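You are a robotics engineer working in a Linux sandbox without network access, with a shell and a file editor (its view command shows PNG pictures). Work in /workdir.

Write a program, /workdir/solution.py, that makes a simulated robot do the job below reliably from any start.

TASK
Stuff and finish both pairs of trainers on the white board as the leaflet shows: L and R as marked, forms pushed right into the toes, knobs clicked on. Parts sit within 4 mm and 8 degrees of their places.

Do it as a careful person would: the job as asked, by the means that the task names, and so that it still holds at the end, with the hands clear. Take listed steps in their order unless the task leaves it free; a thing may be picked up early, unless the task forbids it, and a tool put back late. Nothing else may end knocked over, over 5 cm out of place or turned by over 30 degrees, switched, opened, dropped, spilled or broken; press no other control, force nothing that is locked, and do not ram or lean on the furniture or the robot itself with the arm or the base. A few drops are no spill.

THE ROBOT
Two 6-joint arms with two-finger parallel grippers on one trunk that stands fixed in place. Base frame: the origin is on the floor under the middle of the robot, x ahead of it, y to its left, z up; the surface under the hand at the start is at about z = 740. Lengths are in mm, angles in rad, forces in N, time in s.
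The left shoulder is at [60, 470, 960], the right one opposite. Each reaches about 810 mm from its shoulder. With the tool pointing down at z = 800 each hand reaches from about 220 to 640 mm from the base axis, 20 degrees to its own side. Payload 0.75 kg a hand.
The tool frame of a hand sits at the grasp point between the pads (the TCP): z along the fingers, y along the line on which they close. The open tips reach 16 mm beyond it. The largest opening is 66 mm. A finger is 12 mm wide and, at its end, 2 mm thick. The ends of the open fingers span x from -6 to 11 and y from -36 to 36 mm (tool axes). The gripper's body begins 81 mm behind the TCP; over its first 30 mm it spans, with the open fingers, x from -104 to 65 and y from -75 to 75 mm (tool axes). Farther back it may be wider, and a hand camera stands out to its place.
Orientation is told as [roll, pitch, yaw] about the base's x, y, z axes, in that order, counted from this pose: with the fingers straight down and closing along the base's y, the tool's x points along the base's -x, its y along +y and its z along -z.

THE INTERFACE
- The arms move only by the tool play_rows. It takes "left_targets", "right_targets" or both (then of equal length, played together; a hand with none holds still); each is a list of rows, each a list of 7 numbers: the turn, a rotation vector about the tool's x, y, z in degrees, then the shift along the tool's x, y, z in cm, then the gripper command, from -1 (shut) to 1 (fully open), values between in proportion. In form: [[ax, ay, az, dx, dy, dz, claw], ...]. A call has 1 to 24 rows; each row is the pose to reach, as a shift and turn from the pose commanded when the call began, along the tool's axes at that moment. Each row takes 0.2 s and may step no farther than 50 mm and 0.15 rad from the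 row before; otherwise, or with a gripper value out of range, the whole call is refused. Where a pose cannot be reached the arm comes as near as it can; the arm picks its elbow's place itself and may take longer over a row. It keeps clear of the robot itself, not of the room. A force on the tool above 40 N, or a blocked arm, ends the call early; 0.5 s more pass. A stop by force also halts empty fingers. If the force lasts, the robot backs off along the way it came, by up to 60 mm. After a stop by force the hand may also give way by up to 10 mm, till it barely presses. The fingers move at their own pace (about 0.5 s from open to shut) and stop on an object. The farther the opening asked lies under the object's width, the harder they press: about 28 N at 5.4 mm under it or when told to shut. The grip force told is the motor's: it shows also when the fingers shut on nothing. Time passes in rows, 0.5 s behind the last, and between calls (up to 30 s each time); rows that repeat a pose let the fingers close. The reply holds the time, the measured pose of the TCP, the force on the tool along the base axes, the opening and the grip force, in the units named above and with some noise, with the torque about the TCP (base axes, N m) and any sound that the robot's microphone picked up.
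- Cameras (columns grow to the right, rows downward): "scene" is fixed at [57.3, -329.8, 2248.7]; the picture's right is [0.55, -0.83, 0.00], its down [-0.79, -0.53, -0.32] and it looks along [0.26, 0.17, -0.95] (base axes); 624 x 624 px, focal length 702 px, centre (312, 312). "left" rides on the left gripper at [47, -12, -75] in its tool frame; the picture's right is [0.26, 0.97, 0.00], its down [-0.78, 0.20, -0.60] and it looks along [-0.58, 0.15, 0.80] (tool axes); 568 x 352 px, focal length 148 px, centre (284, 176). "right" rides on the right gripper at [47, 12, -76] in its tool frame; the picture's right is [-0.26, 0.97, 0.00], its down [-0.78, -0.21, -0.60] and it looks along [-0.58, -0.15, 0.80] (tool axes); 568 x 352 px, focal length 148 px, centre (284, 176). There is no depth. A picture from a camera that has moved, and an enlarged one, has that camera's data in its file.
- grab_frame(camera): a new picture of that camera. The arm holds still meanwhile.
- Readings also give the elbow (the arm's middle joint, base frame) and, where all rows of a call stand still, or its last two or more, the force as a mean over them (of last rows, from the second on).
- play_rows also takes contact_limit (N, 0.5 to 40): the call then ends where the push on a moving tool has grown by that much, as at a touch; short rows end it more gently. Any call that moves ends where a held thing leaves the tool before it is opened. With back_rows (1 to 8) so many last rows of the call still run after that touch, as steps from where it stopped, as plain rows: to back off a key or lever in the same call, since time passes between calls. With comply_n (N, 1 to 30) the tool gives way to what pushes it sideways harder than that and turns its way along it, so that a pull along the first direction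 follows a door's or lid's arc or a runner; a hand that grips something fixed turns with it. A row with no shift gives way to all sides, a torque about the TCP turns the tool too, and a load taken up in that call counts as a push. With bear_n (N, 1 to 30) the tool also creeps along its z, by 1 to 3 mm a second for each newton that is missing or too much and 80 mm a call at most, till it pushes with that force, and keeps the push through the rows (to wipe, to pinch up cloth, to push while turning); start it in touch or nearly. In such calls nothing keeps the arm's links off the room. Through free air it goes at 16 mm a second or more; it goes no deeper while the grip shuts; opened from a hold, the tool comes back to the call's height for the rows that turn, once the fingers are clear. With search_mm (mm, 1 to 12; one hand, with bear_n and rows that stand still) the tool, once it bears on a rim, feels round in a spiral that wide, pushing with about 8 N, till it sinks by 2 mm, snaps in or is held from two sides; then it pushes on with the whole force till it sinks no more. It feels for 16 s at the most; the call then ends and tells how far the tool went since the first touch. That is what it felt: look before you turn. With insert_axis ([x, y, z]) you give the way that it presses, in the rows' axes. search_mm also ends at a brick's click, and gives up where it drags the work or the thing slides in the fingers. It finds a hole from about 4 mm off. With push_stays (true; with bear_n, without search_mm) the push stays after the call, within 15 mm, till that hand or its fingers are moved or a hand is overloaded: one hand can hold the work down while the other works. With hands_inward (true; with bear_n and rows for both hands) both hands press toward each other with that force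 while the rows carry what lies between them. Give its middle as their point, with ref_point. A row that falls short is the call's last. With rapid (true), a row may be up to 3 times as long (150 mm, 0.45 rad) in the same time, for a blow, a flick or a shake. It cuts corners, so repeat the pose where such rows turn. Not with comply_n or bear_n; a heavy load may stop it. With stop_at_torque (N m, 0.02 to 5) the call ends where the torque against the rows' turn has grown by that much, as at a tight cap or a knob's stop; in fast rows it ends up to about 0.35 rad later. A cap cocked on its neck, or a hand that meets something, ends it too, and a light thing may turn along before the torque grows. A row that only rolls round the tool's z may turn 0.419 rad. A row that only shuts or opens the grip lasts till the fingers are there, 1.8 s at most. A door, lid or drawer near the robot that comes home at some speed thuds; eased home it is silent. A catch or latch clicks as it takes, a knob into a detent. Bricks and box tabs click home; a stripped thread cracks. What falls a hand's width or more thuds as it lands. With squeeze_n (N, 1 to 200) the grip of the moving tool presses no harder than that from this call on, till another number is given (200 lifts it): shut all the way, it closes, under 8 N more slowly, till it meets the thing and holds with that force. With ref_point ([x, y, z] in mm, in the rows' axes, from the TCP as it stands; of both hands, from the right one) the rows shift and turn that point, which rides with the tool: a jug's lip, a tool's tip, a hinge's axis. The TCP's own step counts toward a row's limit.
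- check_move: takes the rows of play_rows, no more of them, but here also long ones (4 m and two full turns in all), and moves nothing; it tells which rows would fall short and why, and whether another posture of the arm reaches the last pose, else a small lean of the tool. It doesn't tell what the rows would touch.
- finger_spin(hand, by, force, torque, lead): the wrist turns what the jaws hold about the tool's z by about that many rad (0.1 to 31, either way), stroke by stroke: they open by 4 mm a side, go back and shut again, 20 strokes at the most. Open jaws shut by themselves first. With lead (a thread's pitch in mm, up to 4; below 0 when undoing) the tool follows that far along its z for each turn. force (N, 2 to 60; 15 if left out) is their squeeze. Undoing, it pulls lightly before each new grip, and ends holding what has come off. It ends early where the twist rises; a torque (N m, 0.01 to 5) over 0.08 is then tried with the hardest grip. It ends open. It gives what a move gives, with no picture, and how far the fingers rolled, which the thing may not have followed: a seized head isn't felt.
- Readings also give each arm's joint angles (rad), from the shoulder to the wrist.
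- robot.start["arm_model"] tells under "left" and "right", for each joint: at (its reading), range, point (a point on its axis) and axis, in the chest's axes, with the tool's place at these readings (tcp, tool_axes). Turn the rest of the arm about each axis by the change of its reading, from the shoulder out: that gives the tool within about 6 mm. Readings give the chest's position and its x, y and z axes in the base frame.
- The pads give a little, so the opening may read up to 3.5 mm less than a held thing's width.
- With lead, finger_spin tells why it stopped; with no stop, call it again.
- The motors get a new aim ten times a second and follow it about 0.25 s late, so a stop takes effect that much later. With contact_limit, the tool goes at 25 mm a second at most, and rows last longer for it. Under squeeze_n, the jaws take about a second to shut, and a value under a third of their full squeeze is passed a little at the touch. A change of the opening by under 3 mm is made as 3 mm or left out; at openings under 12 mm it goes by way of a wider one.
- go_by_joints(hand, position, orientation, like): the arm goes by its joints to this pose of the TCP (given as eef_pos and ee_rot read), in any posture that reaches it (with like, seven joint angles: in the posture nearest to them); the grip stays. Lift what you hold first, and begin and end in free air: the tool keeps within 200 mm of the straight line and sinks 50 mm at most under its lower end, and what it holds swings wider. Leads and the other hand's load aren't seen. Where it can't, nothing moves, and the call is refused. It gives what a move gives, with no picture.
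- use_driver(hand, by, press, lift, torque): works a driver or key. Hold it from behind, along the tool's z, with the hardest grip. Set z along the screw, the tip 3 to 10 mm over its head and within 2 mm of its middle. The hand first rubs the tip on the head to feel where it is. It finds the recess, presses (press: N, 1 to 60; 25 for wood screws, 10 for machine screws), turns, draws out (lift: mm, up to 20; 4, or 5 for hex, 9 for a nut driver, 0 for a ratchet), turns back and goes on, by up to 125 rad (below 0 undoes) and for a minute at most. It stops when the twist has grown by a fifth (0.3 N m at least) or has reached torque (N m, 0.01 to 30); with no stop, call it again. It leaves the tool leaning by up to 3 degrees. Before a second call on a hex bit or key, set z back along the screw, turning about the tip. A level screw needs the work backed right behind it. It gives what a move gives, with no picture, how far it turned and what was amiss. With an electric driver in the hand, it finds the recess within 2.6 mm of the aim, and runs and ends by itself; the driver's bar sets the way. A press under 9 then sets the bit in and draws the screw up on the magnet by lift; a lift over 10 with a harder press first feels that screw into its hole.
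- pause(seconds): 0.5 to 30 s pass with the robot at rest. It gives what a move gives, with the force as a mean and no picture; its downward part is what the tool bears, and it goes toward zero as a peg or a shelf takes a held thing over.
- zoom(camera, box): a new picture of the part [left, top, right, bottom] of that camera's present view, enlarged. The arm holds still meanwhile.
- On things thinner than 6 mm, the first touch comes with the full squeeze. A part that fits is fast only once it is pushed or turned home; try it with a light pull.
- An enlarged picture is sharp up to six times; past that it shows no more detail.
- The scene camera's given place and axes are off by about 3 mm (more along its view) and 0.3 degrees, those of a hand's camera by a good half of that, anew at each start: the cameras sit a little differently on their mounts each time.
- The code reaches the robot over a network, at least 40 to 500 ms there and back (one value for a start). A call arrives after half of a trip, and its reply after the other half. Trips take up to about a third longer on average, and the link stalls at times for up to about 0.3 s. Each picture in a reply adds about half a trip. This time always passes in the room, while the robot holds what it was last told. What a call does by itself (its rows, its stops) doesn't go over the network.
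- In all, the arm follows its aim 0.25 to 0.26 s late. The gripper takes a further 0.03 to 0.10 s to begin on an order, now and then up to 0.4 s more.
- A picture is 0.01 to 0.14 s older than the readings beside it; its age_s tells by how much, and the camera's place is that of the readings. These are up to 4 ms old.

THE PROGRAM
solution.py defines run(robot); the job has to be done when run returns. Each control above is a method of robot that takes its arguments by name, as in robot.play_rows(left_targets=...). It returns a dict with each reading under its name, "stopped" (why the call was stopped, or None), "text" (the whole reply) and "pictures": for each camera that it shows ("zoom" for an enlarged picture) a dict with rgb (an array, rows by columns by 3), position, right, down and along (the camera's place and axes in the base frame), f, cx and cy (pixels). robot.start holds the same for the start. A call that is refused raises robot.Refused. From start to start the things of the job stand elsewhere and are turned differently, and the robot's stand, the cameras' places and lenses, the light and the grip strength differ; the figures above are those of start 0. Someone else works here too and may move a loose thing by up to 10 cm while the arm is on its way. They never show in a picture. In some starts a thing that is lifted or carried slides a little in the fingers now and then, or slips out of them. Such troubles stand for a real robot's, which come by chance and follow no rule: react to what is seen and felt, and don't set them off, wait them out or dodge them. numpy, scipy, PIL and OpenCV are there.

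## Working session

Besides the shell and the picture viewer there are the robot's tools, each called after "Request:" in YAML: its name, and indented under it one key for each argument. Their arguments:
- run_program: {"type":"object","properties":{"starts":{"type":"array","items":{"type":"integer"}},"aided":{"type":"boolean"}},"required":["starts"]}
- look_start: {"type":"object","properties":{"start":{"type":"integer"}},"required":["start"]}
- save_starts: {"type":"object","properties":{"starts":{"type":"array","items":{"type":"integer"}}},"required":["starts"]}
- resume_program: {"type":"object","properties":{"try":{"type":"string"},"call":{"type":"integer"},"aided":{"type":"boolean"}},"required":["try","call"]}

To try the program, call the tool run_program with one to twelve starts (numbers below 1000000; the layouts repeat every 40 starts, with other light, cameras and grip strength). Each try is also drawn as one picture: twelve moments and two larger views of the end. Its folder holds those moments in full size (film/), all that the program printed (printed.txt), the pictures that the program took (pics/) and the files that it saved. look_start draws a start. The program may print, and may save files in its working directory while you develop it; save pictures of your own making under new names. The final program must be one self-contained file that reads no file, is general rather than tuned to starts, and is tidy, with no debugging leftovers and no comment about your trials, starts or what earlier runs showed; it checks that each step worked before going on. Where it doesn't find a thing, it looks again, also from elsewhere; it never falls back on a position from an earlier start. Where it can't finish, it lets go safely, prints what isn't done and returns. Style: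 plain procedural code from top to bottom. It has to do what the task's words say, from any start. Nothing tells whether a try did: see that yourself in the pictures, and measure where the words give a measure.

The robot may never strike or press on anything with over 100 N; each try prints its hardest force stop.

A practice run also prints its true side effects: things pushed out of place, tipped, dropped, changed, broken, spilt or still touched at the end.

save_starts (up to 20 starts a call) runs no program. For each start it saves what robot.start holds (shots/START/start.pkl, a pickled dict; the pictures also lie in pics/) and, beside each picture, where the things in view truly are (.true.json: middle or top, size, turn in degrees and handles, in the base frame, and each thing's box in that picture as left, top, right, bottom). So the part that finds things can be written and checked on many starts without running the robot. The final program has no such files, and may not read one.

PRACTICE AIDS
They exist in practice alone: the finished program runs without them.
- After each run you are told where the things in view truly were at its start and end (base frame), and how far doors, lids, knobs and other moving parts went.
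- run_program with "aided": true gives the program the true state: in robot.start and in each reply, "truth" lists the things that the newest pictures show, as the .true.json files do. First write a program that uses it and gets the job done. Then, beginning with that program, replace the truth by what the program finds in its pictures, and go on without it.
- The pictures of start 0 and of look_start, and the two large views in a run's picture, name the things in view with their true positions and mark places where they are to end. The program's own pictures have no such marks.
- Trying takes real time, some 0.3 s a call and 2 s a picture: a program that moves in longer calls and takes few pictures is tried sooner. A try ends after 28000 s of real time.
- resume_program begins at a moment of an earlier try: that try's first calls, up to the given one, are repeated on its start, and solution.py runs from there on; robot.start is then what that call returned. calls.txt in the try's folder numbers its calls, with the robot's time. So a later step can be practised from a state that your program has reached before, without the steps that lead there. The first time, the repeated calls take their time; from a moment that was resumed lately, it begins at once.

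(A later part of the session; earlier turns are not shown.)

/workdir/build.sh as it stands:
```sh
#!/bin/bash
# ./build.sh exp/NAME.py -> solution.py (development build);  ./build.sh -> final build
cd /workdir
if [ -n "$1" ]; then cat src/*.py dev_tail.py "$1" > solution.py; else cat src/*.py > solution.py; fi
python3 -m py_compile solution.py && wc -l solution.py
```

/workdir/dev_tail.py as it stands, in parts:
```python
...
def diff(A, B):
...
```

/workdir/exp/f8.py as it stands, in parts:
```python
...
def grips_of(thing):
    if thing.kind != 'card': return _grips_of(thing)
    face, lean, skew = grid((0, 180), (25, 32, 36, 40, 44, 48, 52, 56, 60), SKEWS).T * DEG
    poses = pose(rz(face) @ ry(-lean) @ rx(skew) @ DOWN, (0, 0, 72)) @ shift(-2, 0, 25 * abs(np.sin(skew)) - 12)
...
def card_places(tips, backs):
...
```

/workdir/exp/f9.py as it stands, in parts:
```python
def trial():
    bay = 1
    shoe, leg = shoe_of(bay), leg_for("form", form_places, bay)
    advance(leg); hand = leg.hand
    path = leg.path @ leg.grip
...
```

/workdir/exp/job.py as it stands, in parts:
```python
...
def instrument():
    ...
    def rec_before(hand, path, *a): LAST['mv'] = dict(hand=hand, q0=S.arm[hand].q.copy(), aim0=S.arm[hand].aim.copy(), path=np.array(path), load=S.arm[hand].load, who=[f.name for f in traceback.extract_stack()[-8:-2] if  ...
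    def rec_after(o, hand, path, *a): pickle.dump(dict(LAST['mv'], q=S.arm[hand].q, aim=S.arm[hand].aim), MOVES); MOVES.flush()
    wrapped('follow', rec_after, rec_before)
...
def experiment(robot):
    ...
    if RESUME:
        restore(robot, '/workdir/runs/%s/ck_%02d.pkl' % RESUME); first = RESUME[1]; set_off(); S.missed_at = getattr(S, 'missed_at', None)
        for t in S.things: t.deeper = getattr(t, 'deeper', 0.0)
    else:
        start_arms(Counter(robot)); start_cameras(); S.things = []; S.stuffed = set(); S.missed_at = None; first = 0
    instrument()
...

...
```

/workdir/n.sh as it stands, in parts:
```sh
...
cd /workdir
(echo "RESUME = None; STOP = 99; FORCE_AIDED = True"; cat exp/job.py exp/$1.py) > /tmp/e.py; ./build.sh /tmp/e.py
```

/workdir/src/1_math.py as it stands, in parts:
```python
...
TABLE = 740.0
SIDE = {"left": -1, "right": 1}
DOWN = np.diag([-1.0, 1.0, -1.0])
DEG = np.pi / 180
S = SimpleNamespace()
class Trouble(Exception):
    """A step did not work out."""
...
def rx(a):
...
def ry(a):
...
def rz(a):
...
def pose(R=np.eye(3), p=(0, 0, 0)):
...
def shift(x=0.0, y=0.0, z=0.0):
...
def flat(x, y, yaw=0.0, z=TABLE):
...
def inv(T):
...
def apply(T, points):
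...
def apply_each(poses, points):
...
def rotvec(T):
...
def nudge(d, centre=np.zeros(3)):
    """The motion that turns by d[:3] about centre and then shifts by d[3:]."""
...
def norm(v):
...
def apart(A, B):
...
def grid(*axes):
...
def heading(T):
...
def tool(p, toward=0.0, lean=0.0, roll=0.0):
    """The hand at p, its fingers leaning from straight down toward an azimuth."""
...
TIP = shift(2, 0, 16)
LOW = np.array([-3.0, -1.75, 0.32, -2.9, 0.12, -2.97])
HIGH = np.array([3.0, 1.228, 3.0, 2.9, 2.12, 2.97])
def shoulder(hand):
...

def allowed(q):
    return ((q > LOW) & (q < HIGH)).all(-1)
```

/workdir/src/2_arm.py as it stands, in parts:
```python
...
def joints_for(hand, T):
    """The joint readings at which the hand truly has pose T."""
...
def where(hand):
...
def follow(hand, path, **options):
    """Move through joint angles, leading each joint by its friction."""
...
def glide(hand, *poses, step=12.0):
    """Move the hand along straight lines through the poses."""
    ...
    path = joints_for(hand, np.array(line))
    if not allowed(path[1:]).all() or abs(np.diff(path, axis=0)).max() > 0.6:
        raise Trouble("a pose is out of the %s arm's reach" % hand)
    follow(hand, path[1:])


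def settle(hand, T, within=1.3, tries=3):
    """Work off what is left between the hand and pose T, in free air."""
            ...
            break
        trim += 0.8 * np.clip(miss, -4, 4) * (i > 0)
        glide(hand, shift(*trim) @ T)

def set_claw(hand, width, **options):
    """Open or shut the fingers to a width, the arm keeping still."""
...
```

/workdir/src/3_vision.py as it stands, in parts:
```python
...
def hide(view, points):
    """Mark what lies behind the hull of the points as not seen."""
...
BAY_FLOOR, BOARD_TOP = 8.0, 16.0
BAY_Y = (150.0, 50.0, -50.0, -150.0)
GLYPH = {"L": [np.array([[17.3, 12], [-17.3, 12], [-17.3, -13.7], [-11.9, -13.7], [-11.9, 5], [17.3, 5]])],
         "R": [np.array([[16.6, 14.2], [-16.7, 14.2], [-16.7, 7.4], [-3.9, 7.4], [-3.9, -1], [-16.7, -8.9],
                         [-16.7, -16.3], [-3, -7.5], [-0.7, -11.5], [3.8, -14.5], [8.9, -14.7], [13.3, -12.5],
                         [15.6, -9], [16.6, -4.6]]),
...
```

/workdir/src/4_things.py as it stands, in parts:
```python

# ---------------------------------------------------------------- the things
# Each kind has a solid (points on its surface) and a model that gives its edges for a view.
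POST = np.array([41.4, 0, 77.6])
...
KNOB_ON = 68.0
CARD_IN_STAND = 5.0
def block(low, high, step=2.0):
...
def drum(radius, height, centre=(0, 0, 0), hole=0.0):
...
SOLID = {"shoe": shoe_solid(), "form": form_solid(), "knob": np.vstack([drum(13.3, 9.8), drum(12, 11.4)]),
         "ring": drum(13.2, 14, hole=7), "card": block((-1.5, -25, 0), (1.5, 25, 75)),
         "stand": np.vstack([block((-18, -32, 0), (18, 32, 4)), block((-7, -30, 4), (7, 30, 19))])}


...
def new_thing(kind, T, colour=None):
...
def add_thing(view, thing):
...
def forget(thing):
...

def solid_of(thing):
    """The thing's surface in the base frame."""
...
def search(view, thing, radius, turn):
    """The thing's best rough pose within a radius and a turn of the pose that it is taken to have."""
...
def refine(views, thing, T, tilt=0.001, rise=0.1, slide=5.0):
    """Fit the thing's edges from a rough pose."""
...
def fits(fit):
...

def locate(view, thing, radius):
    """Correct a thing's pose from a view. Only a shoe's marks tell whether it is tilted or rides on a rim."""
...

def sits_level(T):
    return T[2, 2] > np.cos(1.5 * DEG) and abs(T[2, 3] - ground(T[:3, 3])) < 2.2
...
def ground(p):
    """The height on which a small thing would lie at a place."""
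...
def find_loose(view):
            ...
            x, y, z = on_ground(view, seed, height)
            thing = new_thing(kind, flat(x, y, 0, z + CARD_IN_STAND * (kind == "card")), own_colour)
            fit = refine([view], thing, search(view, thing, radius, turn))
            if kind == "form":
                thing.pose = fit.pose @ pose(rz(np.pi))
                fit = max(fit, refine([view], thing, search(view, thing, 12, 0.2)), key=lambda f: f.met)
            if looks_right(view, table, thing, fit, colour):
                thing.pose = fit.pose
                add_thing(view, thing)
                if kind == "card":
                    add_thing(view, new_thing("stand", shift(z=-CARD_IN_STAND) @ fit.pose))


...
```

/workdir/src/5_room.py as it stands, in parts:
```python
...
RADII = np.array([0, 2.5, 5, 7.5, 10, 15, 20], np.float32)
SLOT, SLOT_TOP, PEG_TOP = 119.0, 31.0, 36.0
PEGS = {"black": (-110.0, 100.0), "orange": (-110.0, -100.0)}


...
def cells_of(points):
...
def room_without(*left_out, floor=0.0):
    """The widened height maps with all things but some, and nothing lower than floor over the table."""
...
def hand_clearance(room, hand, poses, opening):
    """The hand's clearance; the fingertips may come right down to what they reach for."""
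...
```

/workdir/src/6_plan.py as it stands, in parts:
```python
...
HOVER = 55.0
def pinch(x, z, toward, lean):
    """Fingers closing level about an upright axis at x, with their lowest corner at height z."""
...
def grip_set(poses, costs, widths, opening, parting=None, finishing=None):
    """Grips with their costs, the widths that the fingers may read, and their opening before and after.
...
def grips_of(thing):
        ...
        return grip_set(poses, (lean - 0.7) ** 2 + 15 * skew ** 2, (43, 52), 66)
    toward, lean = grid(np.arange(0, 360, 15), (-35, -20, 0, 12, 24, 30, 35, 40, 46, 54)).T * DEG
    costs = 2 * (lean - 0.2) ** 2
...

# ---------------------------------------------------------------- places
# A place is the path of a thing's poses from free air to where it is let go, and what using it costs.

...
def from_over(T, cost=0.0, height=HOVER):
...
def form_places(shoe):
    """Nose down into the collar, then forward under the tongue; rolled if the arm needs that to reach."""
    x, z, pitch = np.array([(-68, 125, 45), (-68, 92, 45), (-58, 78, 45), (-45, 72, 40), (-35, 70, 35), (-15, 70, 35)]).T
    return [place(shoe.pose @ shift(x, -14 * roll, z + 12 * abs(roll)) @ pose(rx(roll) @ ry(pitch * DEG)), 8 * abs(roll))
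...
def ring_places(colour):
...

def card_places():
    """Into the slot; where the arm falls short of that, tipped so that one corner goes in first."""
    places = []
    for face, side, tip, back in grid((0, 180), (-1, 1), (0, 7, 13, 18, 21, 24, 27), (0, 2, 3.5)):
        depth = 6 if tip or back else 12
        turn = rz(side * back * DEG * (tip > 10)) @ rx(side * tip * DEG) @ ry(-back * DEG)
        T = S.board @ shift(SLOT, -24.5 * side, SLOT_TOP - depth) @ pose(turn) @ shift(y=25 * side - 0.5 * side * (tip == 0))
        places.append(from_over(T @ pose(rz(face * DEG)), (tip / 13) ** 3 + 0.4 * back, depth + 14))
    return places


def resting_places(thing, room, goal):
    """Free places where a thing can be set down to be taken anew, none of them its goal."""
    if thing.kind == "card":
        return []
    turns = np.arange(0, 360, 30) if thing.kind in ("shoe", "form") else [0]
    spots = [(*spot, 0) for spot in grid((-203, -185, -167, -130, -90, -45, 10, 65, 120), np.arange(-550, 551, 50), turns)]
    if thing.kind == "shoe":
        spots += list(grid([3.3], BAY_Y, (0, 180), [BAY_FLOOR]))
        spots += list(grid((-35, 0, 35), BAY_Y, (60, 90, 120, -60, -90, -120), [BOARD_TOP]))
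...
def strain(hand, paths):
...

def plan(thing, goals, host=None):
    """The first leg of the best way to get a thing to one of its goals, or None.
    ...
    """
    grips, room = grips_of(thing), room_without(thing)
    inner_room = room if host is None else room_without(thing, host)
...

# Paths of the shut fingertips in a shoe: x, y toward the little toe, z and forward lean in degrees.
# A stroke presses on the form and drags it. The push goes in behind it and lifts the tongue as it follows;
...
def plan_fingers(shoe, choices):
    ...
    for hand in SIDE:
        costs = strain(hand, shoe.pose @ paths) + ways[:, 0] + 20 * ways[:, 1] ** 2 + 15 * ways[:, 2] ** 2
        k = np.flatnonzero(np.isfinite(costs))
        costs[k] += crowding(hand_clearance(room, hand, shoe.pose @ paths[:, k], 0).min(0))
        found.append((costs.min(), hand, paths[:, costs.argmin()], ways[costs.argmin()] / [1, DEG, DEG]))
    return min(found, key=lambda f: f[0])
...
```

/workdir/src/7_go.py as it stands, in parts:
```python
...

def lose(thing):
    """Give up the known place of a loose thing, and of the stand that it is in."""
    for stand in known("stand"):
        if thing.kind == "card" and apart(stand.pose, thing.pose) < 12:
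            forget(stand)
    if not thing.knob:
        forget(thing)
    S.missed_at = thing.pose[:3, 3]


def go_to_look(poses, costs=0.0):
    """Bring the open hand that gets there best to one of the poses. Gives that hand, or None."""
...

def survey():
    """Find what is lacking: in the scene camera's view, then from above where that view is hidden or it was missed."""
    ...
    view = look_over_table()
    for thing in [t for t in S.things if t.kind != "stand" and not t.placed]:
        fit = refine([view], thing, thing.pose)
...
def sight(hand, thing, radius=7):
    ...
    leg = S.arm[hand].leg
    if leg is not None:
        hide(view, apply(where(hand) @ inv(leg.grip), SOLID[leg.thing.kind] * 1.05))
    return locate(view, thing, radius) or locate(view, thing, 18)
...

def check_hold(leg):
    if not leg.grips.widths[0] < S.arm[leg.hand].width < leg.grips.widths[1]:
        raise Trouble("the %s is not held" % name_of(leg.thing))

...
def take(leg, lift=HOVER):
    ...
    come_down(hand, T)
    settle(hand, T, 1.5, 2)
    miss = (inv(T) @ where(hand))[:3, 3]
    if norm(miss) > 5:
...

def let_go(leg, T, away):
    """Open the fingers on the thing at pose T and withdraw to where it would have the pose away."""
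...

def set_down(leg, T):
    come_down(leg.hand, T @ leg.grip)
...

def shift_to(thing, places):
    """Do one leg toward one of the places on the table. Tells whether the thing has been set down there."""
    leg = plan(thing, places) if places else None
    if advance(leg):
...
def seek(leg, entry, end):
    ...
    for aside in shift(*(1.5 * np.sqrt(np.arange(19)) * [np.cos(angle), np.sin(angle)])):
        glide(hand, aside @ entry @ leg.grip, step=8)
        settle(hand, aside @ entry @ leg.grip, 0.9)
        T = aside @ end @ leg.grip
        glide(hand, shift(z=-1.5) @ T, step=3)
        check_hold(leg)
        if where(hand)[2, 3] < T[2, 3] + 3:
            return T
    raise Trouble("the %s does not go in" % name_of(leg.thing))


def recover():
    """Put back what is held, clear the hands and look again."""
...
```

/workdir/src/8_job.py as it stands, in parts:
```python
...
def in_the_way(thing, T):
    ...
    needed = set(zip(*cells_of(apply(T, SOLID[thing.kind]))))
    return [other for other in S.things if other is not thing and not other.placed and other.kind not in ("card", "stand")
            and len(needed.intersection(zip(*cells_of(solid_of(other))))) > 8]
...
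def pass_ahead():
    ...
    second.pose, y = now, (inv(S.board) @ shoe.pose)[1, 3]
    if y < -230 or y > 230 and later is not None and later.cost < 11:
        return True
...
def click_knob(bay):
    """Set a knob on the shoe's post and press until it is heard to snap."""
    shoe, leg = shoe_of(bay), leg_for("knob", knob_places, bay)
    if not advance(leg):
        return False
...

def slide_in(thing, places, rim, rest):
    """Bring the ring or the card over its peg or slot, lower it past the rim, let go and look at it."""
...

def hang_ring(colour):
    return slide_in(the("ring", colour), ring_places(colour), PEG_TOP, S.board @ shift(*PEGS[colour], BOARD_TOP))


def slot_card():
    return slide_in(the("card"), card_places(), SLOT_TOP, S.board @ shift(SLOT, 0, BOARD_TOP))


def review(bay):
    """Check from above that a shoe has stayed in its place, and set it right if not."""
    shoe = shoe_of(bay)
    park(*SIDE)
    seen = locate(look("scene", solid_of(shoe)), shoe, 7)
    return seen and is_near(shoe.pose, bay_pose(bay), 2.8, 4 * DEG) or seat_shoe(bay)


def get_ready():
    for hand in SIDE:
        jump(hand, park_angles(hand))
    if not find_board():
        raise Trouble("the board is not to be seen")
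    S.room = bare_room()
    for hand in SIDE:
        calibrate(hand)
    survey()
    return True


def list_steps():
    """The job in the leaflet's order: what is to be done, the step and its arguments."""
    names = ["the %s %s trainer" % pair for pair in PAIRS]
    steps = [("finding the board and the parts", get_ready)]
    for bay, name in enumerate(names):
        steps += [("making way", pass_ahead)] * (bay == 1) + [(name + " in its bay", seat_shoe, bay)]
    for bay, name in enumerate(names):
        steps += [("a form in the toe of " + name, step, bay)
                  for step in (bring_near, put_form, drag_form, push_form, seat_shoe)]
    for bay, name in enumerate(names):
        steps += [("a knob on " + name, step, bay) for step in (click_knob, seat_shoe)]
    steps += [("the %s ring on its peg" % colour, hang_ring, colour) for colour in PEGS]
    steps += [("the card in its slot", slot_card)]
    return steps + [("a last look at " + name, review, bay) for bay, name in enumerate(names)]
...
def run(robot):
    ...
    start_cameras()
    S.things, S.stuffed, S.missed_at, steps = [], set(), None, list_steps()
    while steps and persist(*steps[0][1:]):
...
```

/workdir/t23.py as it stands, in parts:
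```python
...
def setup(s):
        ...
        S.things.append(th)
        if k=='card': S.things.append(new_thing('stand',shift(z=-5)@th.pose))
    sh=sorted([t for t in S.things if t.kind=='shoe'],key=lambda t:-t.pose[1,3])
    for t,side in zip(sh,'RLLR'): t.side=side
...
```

```bash
cd /workdir
python3 - <<'E'
def sub(p,a,b,n=1):
    s=open(p).read(); assert s.count(a)>=1,(p,a); assert n!=1 or s.count(a)==1,(p,a,s.count(a)); open(p,'w').write(s.replace(a,b))
def cut(p,a,b,new):
    s=open(p).read(); i=s.index(a); j=s.index(b,i); open(p,'w').write(s[:i]+new+s[j:])
import pickle
open('ed.py','w').write('''def sub(p,a,b,n=1):
    p='/workdir/'+p; s=open(p).read(); assert s.count(a)>=1,(p,a); assert n!=1 or s.count(a)==1,(p,a,s.count(a)); open(p,'w').write(s.replace(a,b))
def cut(p,a,b,new):
    p='/workdir/'+p; s=open(p).read(); i=s.index(a); j=s.index(b,i); open(p,'w').write(s[:i]+new+s[j:])
A,V,T,R,P,G,J=['src/%s.py'%n for n in ('2_arm','3_vision','4_things','5_room','6_plan','7_go','8_job')]
''')
exec(open('ed.py').read())
# arm
sub(A,"""    if not allowed(path[1:]).all() or abs(np.diff(path, axis=0)).max() > 0.6:
        raise Trouble("a pose is out of the %s arm's reach" % hand)
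    follow(hand, path[1:])""","""    if not allowed(path[1:], 0.02).all() or abs(np.diff(path, axis=0)).max() > 0.6:
        raise Trouble("a pose is out of the %s arm's reach" % hand)
    follow(hand, np.clip(path[1:], LOW, HIGH))""")
sub(A,"""def allowed(q):
    return ((q > LOW) & (q < HIGH)).all(-1)""","""def allowed(q, excess=0.0):
    return ((q > LOW - excess) & (q < HIGH + excess)).all(-1)""")
sub(A,"def settle(hand, T, within=1.3, tries=3):","def settle(hand, T, within=1.5, tries=4):")
sub(A,"trim += 0.8 * np.clip(miss, -4, 4) * (i > 0)","trim += 0.5 * np.clip(miss, -4, 4) * (i > 0)")
# things
sub(T,"""         "ring": drum(13.2, 14, hole=7), "card": block((-1.5, -25, 0), (1.5, 25, 75)),
         "stand": np.vstack([block((-18, -32, 0), (18, 32, 4)), block((-7, -30, 4), (7, 30, 19))])}
""","""         "ring": drum(13.2, 14, hole=7), "card": block((-1.5, -25, 0), (1.5, 25, 75))}
STAND = np.vstack([block((-18, -32, 0), (18, 32, 4)), block((-7, -30, 4), (7, 30, 19))]) - [0, 0, CARD_IN_STAND]
""")
cut(T,"def solid_of(thing):","# ------",'''def in_stand(thing):
    return thing.kind == "card" and norm((inv(S.board) @ thing.pose)[:2, 3] - [SLOT, 0]) > 25


def solid_of(thing):
    """The thing's surface in the base frame, with its knob or stand."""
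    parts = [SOLID[thing.kind]] + [SOLID["knob"] + [POST[0], 0, KNOB_ON]] * thing.knob + [STAND] * int(in_stand(thing))
    return apply(thing.pose, np.vstack(parts))


''')
cut(T,"def locate(view, thing, radius):","def sits_level",'''def match_card(view, card, radius, turn):
    """The best fit of the card: as it is taken to be, or down in its stand or slot, where it may lean either way."""
    p = card.pose[:3, 3]
    down = flat(*p[:2], heading(card.pose), ground(p) + CARD_IN_STAND * in_stand(card))
    guesses = [new_thing("card", T) for T in (card.pose, *down @ pose(ry(np.array([0, -4.5, 4.5]) * DEG)))]
    return max((refine([view], guess, search(view, guess, radius, turn), 0.05, 2) for guess in guesses), key=lambda f: f.met)


def locate(view, thing, radius):
    """Correct a thing's pose from a view. Only the card and a shoe's marks tell whether they are tilted."""
    turn = 0.02 * radius * (thing.kind not in ("knob", "ring"))
    if thing.kind == "card":
        fit = match_card(view, thing, radius, turn)
    else:
        fit = refine([view], thing, search(view, thing, radius, turn), *((0.05, 4) if thing.kind == "shoe" else (0.004, 0.3)))
    if not fits(fit):
        return False
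    thing.pose, p = fit.pose, fit.pose[:3, 3]
    if thing.kind != "card" and (thing.kind != "shoe" or sits_level(fit.pose)):
        thing.pose = refine([view], thing, flat(*p[:2], heading(fit.pose), ground(p)), 1e-4, 0.01).pose
    return True


''')
sub(T,"""            thing = new_thing(kind, flat(x, y, 0, z + CARD_IN_STAND * (kind == "card")), own_colour)
            fit = refine([view], thing, search(view, thing, radius, turn))
""","""            thing = new_thing(kind, flat(x, y, 0, z + CARD_IN_STAND * (kind == "card")), own_colour)
            if kind == "card":
                fit = match_card(view, thing, radius, turn)
            else:
                fit = refine([view], thing, search(view, thing, radius, turn))
""")
sub(T,"""                if kind == "card":
                    add_thing(view, new_thing("stand", shift(z=-CARD_IN_STAND) @ fit.pose))
""","")
sub(R,"SLOT, SLOT_TOP, PEG_TOP = 119.0, 31.0, 36.0\nPEGS = {\"black\": (-110.0, 100.0), \"orange\": (-110.0, -100.0)}\n","")
sub(V,"BAY_Y = (150.0, 50.0, -50.0, -150.0)\n","BAY_Y = (150.0, 50.0, -50.0, -150.0)\nSLOT, SLOT_TOP, PEG_TOP = 119.0, 31.0, 36.0\nPEGS = {\"black\": (-110.0, 100.0), \"orange\": (-110.0, -100.0)}\n")
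# plan
cut(P,'''        face, lean, skew = grid((0, 180), (25''','''    toward, lean = grid(np.arange(0, 360, 15)''','''        face, lean, skew = grid((0, 180), (25, *range(32, 61, 4)), (0, -6, 6, -12, 12, -17, 17, -21, 21)).T * DEG
        aside = np.sin(skew)
        poses = pose(rz(face) @ ry(-lean) @ rx(skew) @ DOWN, (0, 0, 71.5)) @ shift(-2, -4 * aside, 25 * abs(aside) - 11)
        return grip_set(poses, (lean - 0.7) ** 2 + 6 * (skew / np.tan(lean)) ** 2 + 8 * skew ** 2, (43, 55), 66, 58)
''')
sub(P,'''# ---------------------------------------------------------------- places
''','''def stand_grips():
    """By the block of the card's stand, the fingers on either side of the card."""
    toward, lean = grid((90, 270), (-20, 0, 12, 24, 35)).T * DEG
    return grip_set(pinch(0, 2, toward, lean), 2 * (lean - 0.2) ** 2, (10, 18), 34)


# ---------------------------------------------------------------- places
''')
sub(P,"(-45, 72, 40), (-35, 70, 35), (-15, 70, 35)]","(-45, 72, 40), (-35, 71, 35), (-15, 73, 35)]")
cut(P,"def card_places():","def resting_places",'''def card_places():
    """Into the slot. Where the arm falls short of that: leaning back, and tipped so that the near corner goes in first."""
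    face, side, tip, back = grid((0, 180), (-1, 1), (0, 4, 7, 10, 12, 14), np.arange(0, 19, 3)).T
    depth = np.minimum(12 - 0.4 * tip, 2 + 60 / (back + 1e-3))
    corner = S.board @ shift(SLOT + depth * np.tan(back * DEG) / 2, side * (0.1 * tip - 25), SLOT_TOP - depth)
    poses = corner @ pose(rx(side * tip * DEG) @ ry(-back * DEG)) @ shift(y=25 * side) @ pose(rz(face * DEG))
    return [from_over(*args) for args in zip(poses, (tip / 8) ** 3 + (back / 8) ** 2, depth + 16)]


def stand_places(card):
    """Free places for the card's stand that are only a little way off and turned only a little."""
    poses = np.array([nudge(np.r_[0, 0, turn * DEG, x, y, 0], card.pose[:3, 3]) @ card.pose
                      for turn, x, y in grid((-20, 0, 20), (-12, 0, 12), (-28, 28))])
    footprint = apply_each(poses, STAND[::5])
    free = room_without(card)[cells_of(footprint)][..., 1].max(1) < TABLE + 1
    return poses[free & (apply(inv(S.board), footprint)[..., 0].min(1) > -232)]


''')
sub(P,'''def plan(thing, goals, host=None):''','''def plan(thing, goals, host=None, grips=None):''')
sub(P,"grips, room = grips_of(thing), room_without(thing)","grips, room = grips or grips_of(thing), room_without(thing)")
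sub(P,'''# Paths of the shut fingertips in a shoe''','''def path_costs(hand, paths, room, opening):
    """What each of some paths (along the first axis) costs a hand, in strain and in closeness to things."""
    costs = strain(hand, paths)
    k = np.flatnonzero(np.isfinite(costs))
    costs[k] += crowding(hand_clearance(room, hand, paths[:, k], opening).min(0))
    return costs


def plan_nudge(card):
    """The hand and its poses (above, before and at the end) that bring a card that leans back in the slot upright."""
    top, room, found = apply(inv(S.board) @ card.pose, [0, 0, 66]), room_without(card), []
    for hand, side in SIDE.items():
        short, toward, lean, roll = grid((3, 5, 7, 9), (20, 30, 40), (44, 52, 56, 60), np.arange(-60, 61, 30)).T
        end = S.board @ shift(SLOT - short, top[1] - 16 * side, 86) @ tool((0, 0, 0), side * toward * DEG, lean * DEG, roll * DEG)
        before = shift(top[0] - 12 - SLOT + short, 0, 8) @ end
        paths = np.array([shift(z=25) @ before, before, end]) @ inv(TIP)
        costs = path_costs(hand, paths, room, 0) + short
        found.append((costs.min(), hand, paths[:, costs.argmin()]))
    return min(found, key=lambda f: f[0])


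# Paths of the shut fingertips in a shoe''')
sub(P,'''        costs = strain(hand, shoe.pose @ paths) + ways[:, 0] + 20 * ways[:, 1] ** 2 + 15 * ways[:, 2] ** 2
        k = np.flatnonzero(np.isfinite(costs))
        costs[k] += crowding(hand_clearance(room, hand, shoe.pose @ paths[:, k], 0).min(0))
''','''        costs = path_costs(hand, shoe.pose @ paths, room, 0) + ways[:, 0] + 20 * ways[:, 1] ** 2 + 15 * ways[:, 2] ** 2
''')
# go
cut(G,"def lose(thing):","def go_to_look",'''def lose(thing):
    """Give up the known place of a loose thing."""
    if not thing.knob:
        forget(thing)
    S.missed_at = thing.pose[:3, 3]


''')
sub(G,'''    for thing in [t for t in S.things if t.kind != "stand" and not t.placed]:''','''    for thing in [t for t in S.things if not t.placed]:''')
sub(G,"    if leg is not None:\n        hide(view","    if leg is not None and leg.thing is not thing:\n        hide(view")
sub(G,"    settle(hand, T, 1.5, 2)\n","    settle(hand, T, 2.2, 3)\n")
cut(G,"def let_go(leg, T, away):","def set_down",'''def measure_grip(leg):
    """See how the thing really sits in the fingers."""
    leg.thing.pose = where(leg.hand) @ inv(leg.grip)
    if sight(leg.hand, leg.thing):
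        leg.grip = inv(leg.thing.pose) @ where(leg.hand)


def let_go(leg, T, away):
    """Open the fingers on the thing at pose T, higher up if they wedge, and withdraw to where it would have the pose away."""
    hand, arm = leg.hand, S.arm[leg.hand]
    set_claw(hand, leg.grips.parting)
    for _ in range(3):
        if arm.width < leg.grips.parting - 3:
            set_claw(hand, leg.grips.widths[0])
            glide(hand, shift(z=4) @ where(hand))
            set_claw(hand, leg.grips.parting)
    leg.thing.pose, arm.leg, arm.load = T, None, 0.0
    glide(hand, away @ leg.grip, step=9)


''')
sub(G,'''def shift_to(thing, places):''','''def shift_to(thing, places, grips=None):''')
sub(G,"leg = plan(thing, places) if places else None","leg = plan(thing, places, grips=grips) if places else None")
sub(G,'''        glide(hand, aside @ entry @ leg.grip, step=8)
        settle(hand, aside @ entry @ leg.grip, 0.9)
        T = aside @ end @ leg.grip
''','''        T = aside @ end @ leg.grip
        if not allowed(joints_for(hand, T)):
            continue
        glide(hand, aside @ entry @ leg.grip, step=8)
        settle(hand, aside @ entry @ leg.grip, 1.0)
''')
cut(G,"def recover():","    survey()",'''def lower_into(leg, end, rim):
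    """Lower the held ring or card past a rim at that height over the table, to the pose end."""
    lowest = apply(end, SOLID[leg.thing.kind])[:, 2].min()
    seek(leg, shift(z=TABLE + rim + 4 - lowest) @ end, end)


def put_back(leg):
    """Return what is held to where it came from."""
    reach(leg.hand, shift(z=HOVER) @ leg.origin @ leg.grip)
    if leg.thing.kind == "card" and leg.grips.opening > 50:
        lower_into(leg, shift(z=3) @ leg.origin, SLOT_TOP)
        let_go(leg, leg.origin, shift(z=HOVER) @ leg.origin)
    else:
        set_down(leg, leg.origin)


def recover():
    """Put back what is held, clear the hands and look again."""
    for hand, arm in S.arm.items():
        leg = arm.leg
        if leg is not None and holds(leg):
            put_back(leg)
        elif leg is not None:
            arm.leg, arm.load = None, 0.0
            lose(leg.thing)
            set_claw(hand, leg.grips.opening)
''')
sub(G,'''def check_hold(leg):
    if not leg.grips.widths[0] < S.arm[leg.hand].width < leg.grips.widths[1]:
''','''def holds(leg):
    return leg.grips.widths[0] < S.arm[leg.hand].width < leg.grips.widths[1]


def check_hold(leg):
    if not holds(leg):
''')
# job
sub(J,'other.kind not in ("card", "stand")','other.kind != "card"')
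cut(J,"def slide_in(","def review(",'''def hang_ring(colour):
    """Lower a ring over its peg, let go and look at it."""
    ring, rest = the("ring", colour), S.board @ shift(*PEGS[colour], BOARD_TOP)
    if apart(ring.pose, rest) > 4:
        leg = plan(ring, ring_places(colour))
        if not advance(leg):
            return False
        lower_into(leg, leg.path[-1], PEG_TOP)
        let_go(leg, rest, leg.path[0])
        confirm(leg.hand, ring)
    ring.placed = apart(ring.pose, rest) <= 4
    return ring.placed


def card_cost(card, T):
    """What it would cost to bring the card to the slot if it stood at pose T."""
    now, card.pose = card.pose, T
    leg = plan(card, card_places())
    card.pose = now
    return np.inf if leg is None else leg.cost


def ease_stand():
    """Shift the card's stand a little, if the hand that reaches the slot cannot take the card well where it is."""
    card = the("card")
    S.stand_was = card.pose if S.stand_was is None else S.stand_was
    cost = card_cost(card, card.pose)
    if cost < 7 or apart(card.pose, S.stand_was) > 12:
        return True
    better = [(card_cost(card, T), T) for T in stand_places(card)]
    spots = [from_over(T, value, 25) for value, T in better if value < cost - 2]
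    return not spots or shift_to(card, spots, stand_grips())


def put_card(card):
    """Set the card into the slot. If it is tipped, it goes against the near end, so that the far corner falls in too."""
    places = card_places()
    leg = plan(card, places)
    advance(leg)
    hand = leg.hand
    measure_grip(leg)
    costs = path_costs(hand, np.stack([spot.path for spot in places], 1) @ leg.grip, room_without(card), leg.grips.parting)
    costs += [spot.cost + 10 * norm(rotvec(inv(spot.path[-1]) @ leg.path[-1])) for spot in places]
    if not np.isfinite(costs.min()):
        raise Trouble("the card has slid in the fingers")
    end = places[costs.argmin()].path[-1]
    lower_into(leg, end, SLOT_TOP)
    swing = np.clip(0.06 * (inv(S.board) @ end)[1, 2], -0.006, 0.006)
    glide(hand, nudge(np.r_[0, 0, swing, 0, 0, 0], shoulder(hand)) @ where(hand), step=2)
    card.placed = True
    let_go(leg, where(hand) @ inv(leg.grip), shift(z=22) @ where(hand) @ shift(z=-8) @ inv(leg.grip))


def nudge_card(card):
    """Push a card that hangs leaning back in the slot upright, so that it slides down."""
    cost, hand, (above, before, end) = plan_nudge(card)
    if not np.isfinite(cost):
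        raise Trouble("no hand reaches the card")
    reach(hand, above, 0)
    glide(hand, before)
    glide(hand, end, step=2)
    glide(hand, before, above, step=6)


def slot_card():
    """Put the card into the slot, look at it there and set it right."""
    card = the("card")
    if not in_stand(card):
        toward, lean = grid((0, -15, 15, -30, 30), (35, 45)).T * DEG
        hand = go_to_look(S.board @ shift(SLOT, 0, 60) @ tool((0, 0, 0), toward, lean) @ shift(z=-115), 2 * abs(toward))
        if hand is None:
            raise Trouble("no camera gets a view of the slot")
        confirm(hand, card)
        T = inv(S.board) @ card.pose
        if T[2, 3] < BOARD_TOP + 4 and T[2, 2] > np.cos(7.5 * DEG):
            return True
        if T[0, 2] < -np.sin(7 * DEG):
            nudge_card(card)
            return False
    put_card(card)
    return False


''')
sub(J,'''    steps += [("the card in its slot", slot_card)]''','''    steps += [("the card in its slot", step) for step in (ease_stand, slot_card)]''')
sub(J,"S.things, S.stuffed, S.missed_at, steps = [], set(), None, list_steps()","S.things, S.stuffed, S.missed_at, S.stand_was, steps = [], set(), None, None, list_steps()")
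sub(J,'''    shoe, leg = shoe_of(bay), leg_for("form", form_places, bay)
''','''    if bay in S.stuffed:
        return True
    shoe, leg = shoe_of(bay), leg_for("form", form_places, bay)
''')
sub(J,'''    shoe, leg = shoe_of(bay), leg_for("knob", knob_places, bay)
''','''    if shoe_of(bay).knob:
        return True
    shoe, leg = shoe_of(bay), leg_for("knob", knob_places, bay)
''')
sub(J,"later.cost < 11","later.cost < 6")
sub('exp/job.py',"S.missed_at = None; first = 0","S.missed_at = S.stand_was = None; first = 0")
sub('exp/job.py',"S.missed_at = getattr(S, 'missed_at', None)","S.missed_at = getattr(S, 'missed_at', None); S.stand_was = getattr(S, 'stand_was', None); S.things = [t for t in S.things if t.kind != 'stand']")
sub('exp/job.py',"q=S.arm[hand].q, aim=S.arm[hand].aim)","q=S.arm[hand].q, aim=S.arm[hand].aim, F=S.robot.last[hand + '_ft_force'], w=S.arm[hand].width)")
sub('t23.py',"        if k=='card': S.things.append(new_thing('stand',shift(z=-5)@th.pose))\n","")
E
./build.sh
```

```text
1833 solution.pyTraceback (most recent call last):
  File "<stdin>", line 19, in <module>
  File "<string>", line 2, in sub
AssertionError: ('/workdir/src/2_arm.py', 'def allowed(q):\n    return ((q > LOW) & (q < HIGH)).all(-1)')
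```

```bash
cd /workdir && wc -l src/*.py && cat ed.py && ls /tmp/bash_jobs.*/ | wc -l && grep -l "ease_stand" /tmp/bash_jobs.*/*/* 2>/dev/null | head; cat src/1_math.py
```

```text
  162 src/1_math.py
  164 src/2_arm.py
  304 src/3_vision.py
  332 src/4_things.py
  109 src/5_room.py
  244 src/6_plan.py
  231 src/7_go.py
  287 src/8_job.py
 1833 total
def sub(p,a,b,n=1):
    p='/workdir/'+p; s=open(p).read(); assert s.count(a)>=1,(p,a); assert n!=1 or s.count(a)==1,(p,a,s.count(a)); open(p,'w').write(s.replace(a,b))
def cut(p,a,b,new):
    p='/workdir/'+p; s=open(p).read(); i=s.index(a); j=s.index(b,i); open(p,'w').write(s[:i]+new+s[j:])
A,V,T,R,P,G,J=['src/%s.py'%n for n in ('2_arm','3_vision','4_things','5_room','6_plan','7_go','8_job')]
1
"""Stuff and finish two pairs of trainers on the white board, in the leaflet's order.

Lengths are in mm and angles in rad. Poses are 4x4 matrices in the base frame.
The frame of a thing has its origin on its underside, x toward its toe and z up.
"""
from types import SimpleNamespace

import cv2
import numpy as np
from scipy.optimize import least_squares, linear_sum_assignment
from scipy.spatial.transform import Rotation

TABLE = 740.0
SIDE = {"left": -1, "right": 1}
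DOWN = np.diag([-1.0, 1.0, -1.0])
DEG = np.pi / 180
S = SimpleNamespace()


class Trouble(Exception):
    """A step did not work out."""


# ---------------------------------------------------------------- poses
# Most of these also take stacks of angles or poses.

def plane_turn(a, i, j):
    R = np.zeros(np.shape(a) + (3, 3)) + np.eye(3)
    R[..., i, i] = R[..., j, j] = np.cos(a)
    R[..., j, i], R[..., i, j] = np.sin(a), -np.sin(a)
    return R


def rx(a):
    return plane_turn(a, 1, 2)


def ry(a):
    return plane_turn(a, 2, 0)


def rz(a):
    return plane_turn(a, 0, 1)


def pose(R=np.eye(3), p=(0, 0, 0)):
    T = np.zeros(np.broadcast_shapes(R.shape[:-2], np.shape(p)[:-1]) + (4, 4))
    T[..., :3, :3], T[..., :3, 3], T[..., 3, 3] = R, p, 1
    return T


def shift(x=0.0, y=0.0, z=0.0):
    return pose(p=np.stack(np.broadcast_arrays(x, y, z), -1))


def flat(x, y, yaw=0.0, z=TABLE):
    return shift(x, y, z) @ pose(rz(yaw))


def inv(T):
    return np.linalg.inv(T)


def apply(T, points):
    return np.asarray(points, float) @ T[:3, :3].T + T[:3, 3]


def apply_each(poses, points):
    return points @ poses[..., :3, :3].swapaxes(-1, -2) + poses[..., None, :3, 3]


def rotvec(T):
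    return Rotation.from_matrix(T[..., :3, :3]).as_rotvec()


def nudge(d, centre=np.zeros(3)):
    """The motion that turns by d[:3] about centre and then shifts by d[3:]."""
    R = Rotation.from_rotvec(d[:3]).as_matrix()
    return pose(R, centre + d[3:] - R @ centre)


def between(A, B, t):
    R = A[:3, :3] @ Rotation.from_rotvec(t * rotvec(inv(A) @ B)).as_matrix()
    return pose(R, A[:3, 3] + t * (B[:3, 3] - A[:3, 3]))


def norm(v):
    return np.linalg.norm(v, axis=-1)


def apart(A, B):
    return norm(A[..., :3, 3] - B[..., :3, 3])


def grid(*axes):
    return np.stack(np.meshgrid(*axes, indexing="ij"), -1).reshape(-1, len(axes))


def resample(rows, along, marks):
    return np.column_stack([np.interp(marks, along, column) for column in rows.T])


def wrap(a):
    return (a + np.pi) % (2 * np.pi) - np.pi


def heading(T):
    return np.arctan2(T[..., 1, 0], T[..., 0, 0])


def tool(p, toward=0.0, lean=0.0, roll=0.0):
    """The hand at p, its fingers leaning from straight down toward an azimuth."""
    return pose(rz(toward) @ ry(-lean) @ rz(roll) @ DOWN, p)


# ---------------------------------------------------------------- arm model

UPPER, FOREARM, HAND = np.array([60.0, 0, 300]), 300.0, 199.8
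TIP = shift(2, 0, 16)
LOW = np.array([-3.0, -1.75, 0.32, -2.9, 0.12, -2.97])
HIGH = np.array([3.0, 1.228, 3.0, 2.9, 2.12, 2.97])


def shoulder(hand):
    return np.array([60.0, -470.0 * SIDE[hand], 960.0])


def bearing(hand, p):
    return np.arctan2(*(np.asarray(p) - shoulder(hand))[1::-1])


def elbow(hand, q):
    return shoulder(hand) + rz(SIDE[hand] * q[0]) @ ry(q[1]) @ UPPER


def forward(hand, q):
    s, q = SIDE[hand], np.moveaxis(q, -1, 0)
    A = rz(s * q[0]) @ ry(q[1])
    B = A @ ry(q[2])
    R = B @ rz(s * q[3]) @ ry(q[4]) @ rz(s * q[5])
    return pose(R, shoulder(hand) + A @ UPPER + FOREARM * B[..., 2] + HAND * R[..., 2])


def wrist(hand, T):
    """Where the wrist is for a tool pose, from the shoulder."""
    return T[..., :3, 3] - HAND * T[..., :3, 2] - shoulder(hand)


def inverse(hand, T):
    """The elbow-up joint angles for a tool pose; the arm is straight where the pose is too far."""
    s, upper, crook = SIDE[hand], norm(UPPER), np.arctan2(UPPER[0], UPPER[2])
    x, y, z = np.moveaxis(wrist(hand, T), -1, 0)
    c = np.clip((x * x + y * y + z * z - upper ** 2 - FOREARM ** 2) / (2 * upper * FOREARM), -1, 1)
    azimuth, bend = np.arctan2(y, x), np.arccos(c)
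    rise = np.arctan2(np.hypot(x, y), z) - np.arctan2(FOREARM * np.sin(bend), upper + FOREARM * c)
    M = ry(-rise - bend) @ rz(-azimuth) @ T[..., :3, :3]
    return np.stack([s * azimuth, rise - crook, bend + crook, s * np.arctan2(M[..., 1, 2], M[..., 0, 2]),
                     np.arccos(np.clip(M[..., 2, 2], -1, 1)), s * np.arctan2(M[..., 2, 1], -M[..., 2, 0])], -1)


def allowed(q):
    return ((q > LOW) & (q < HIGH)).all(-1)
```

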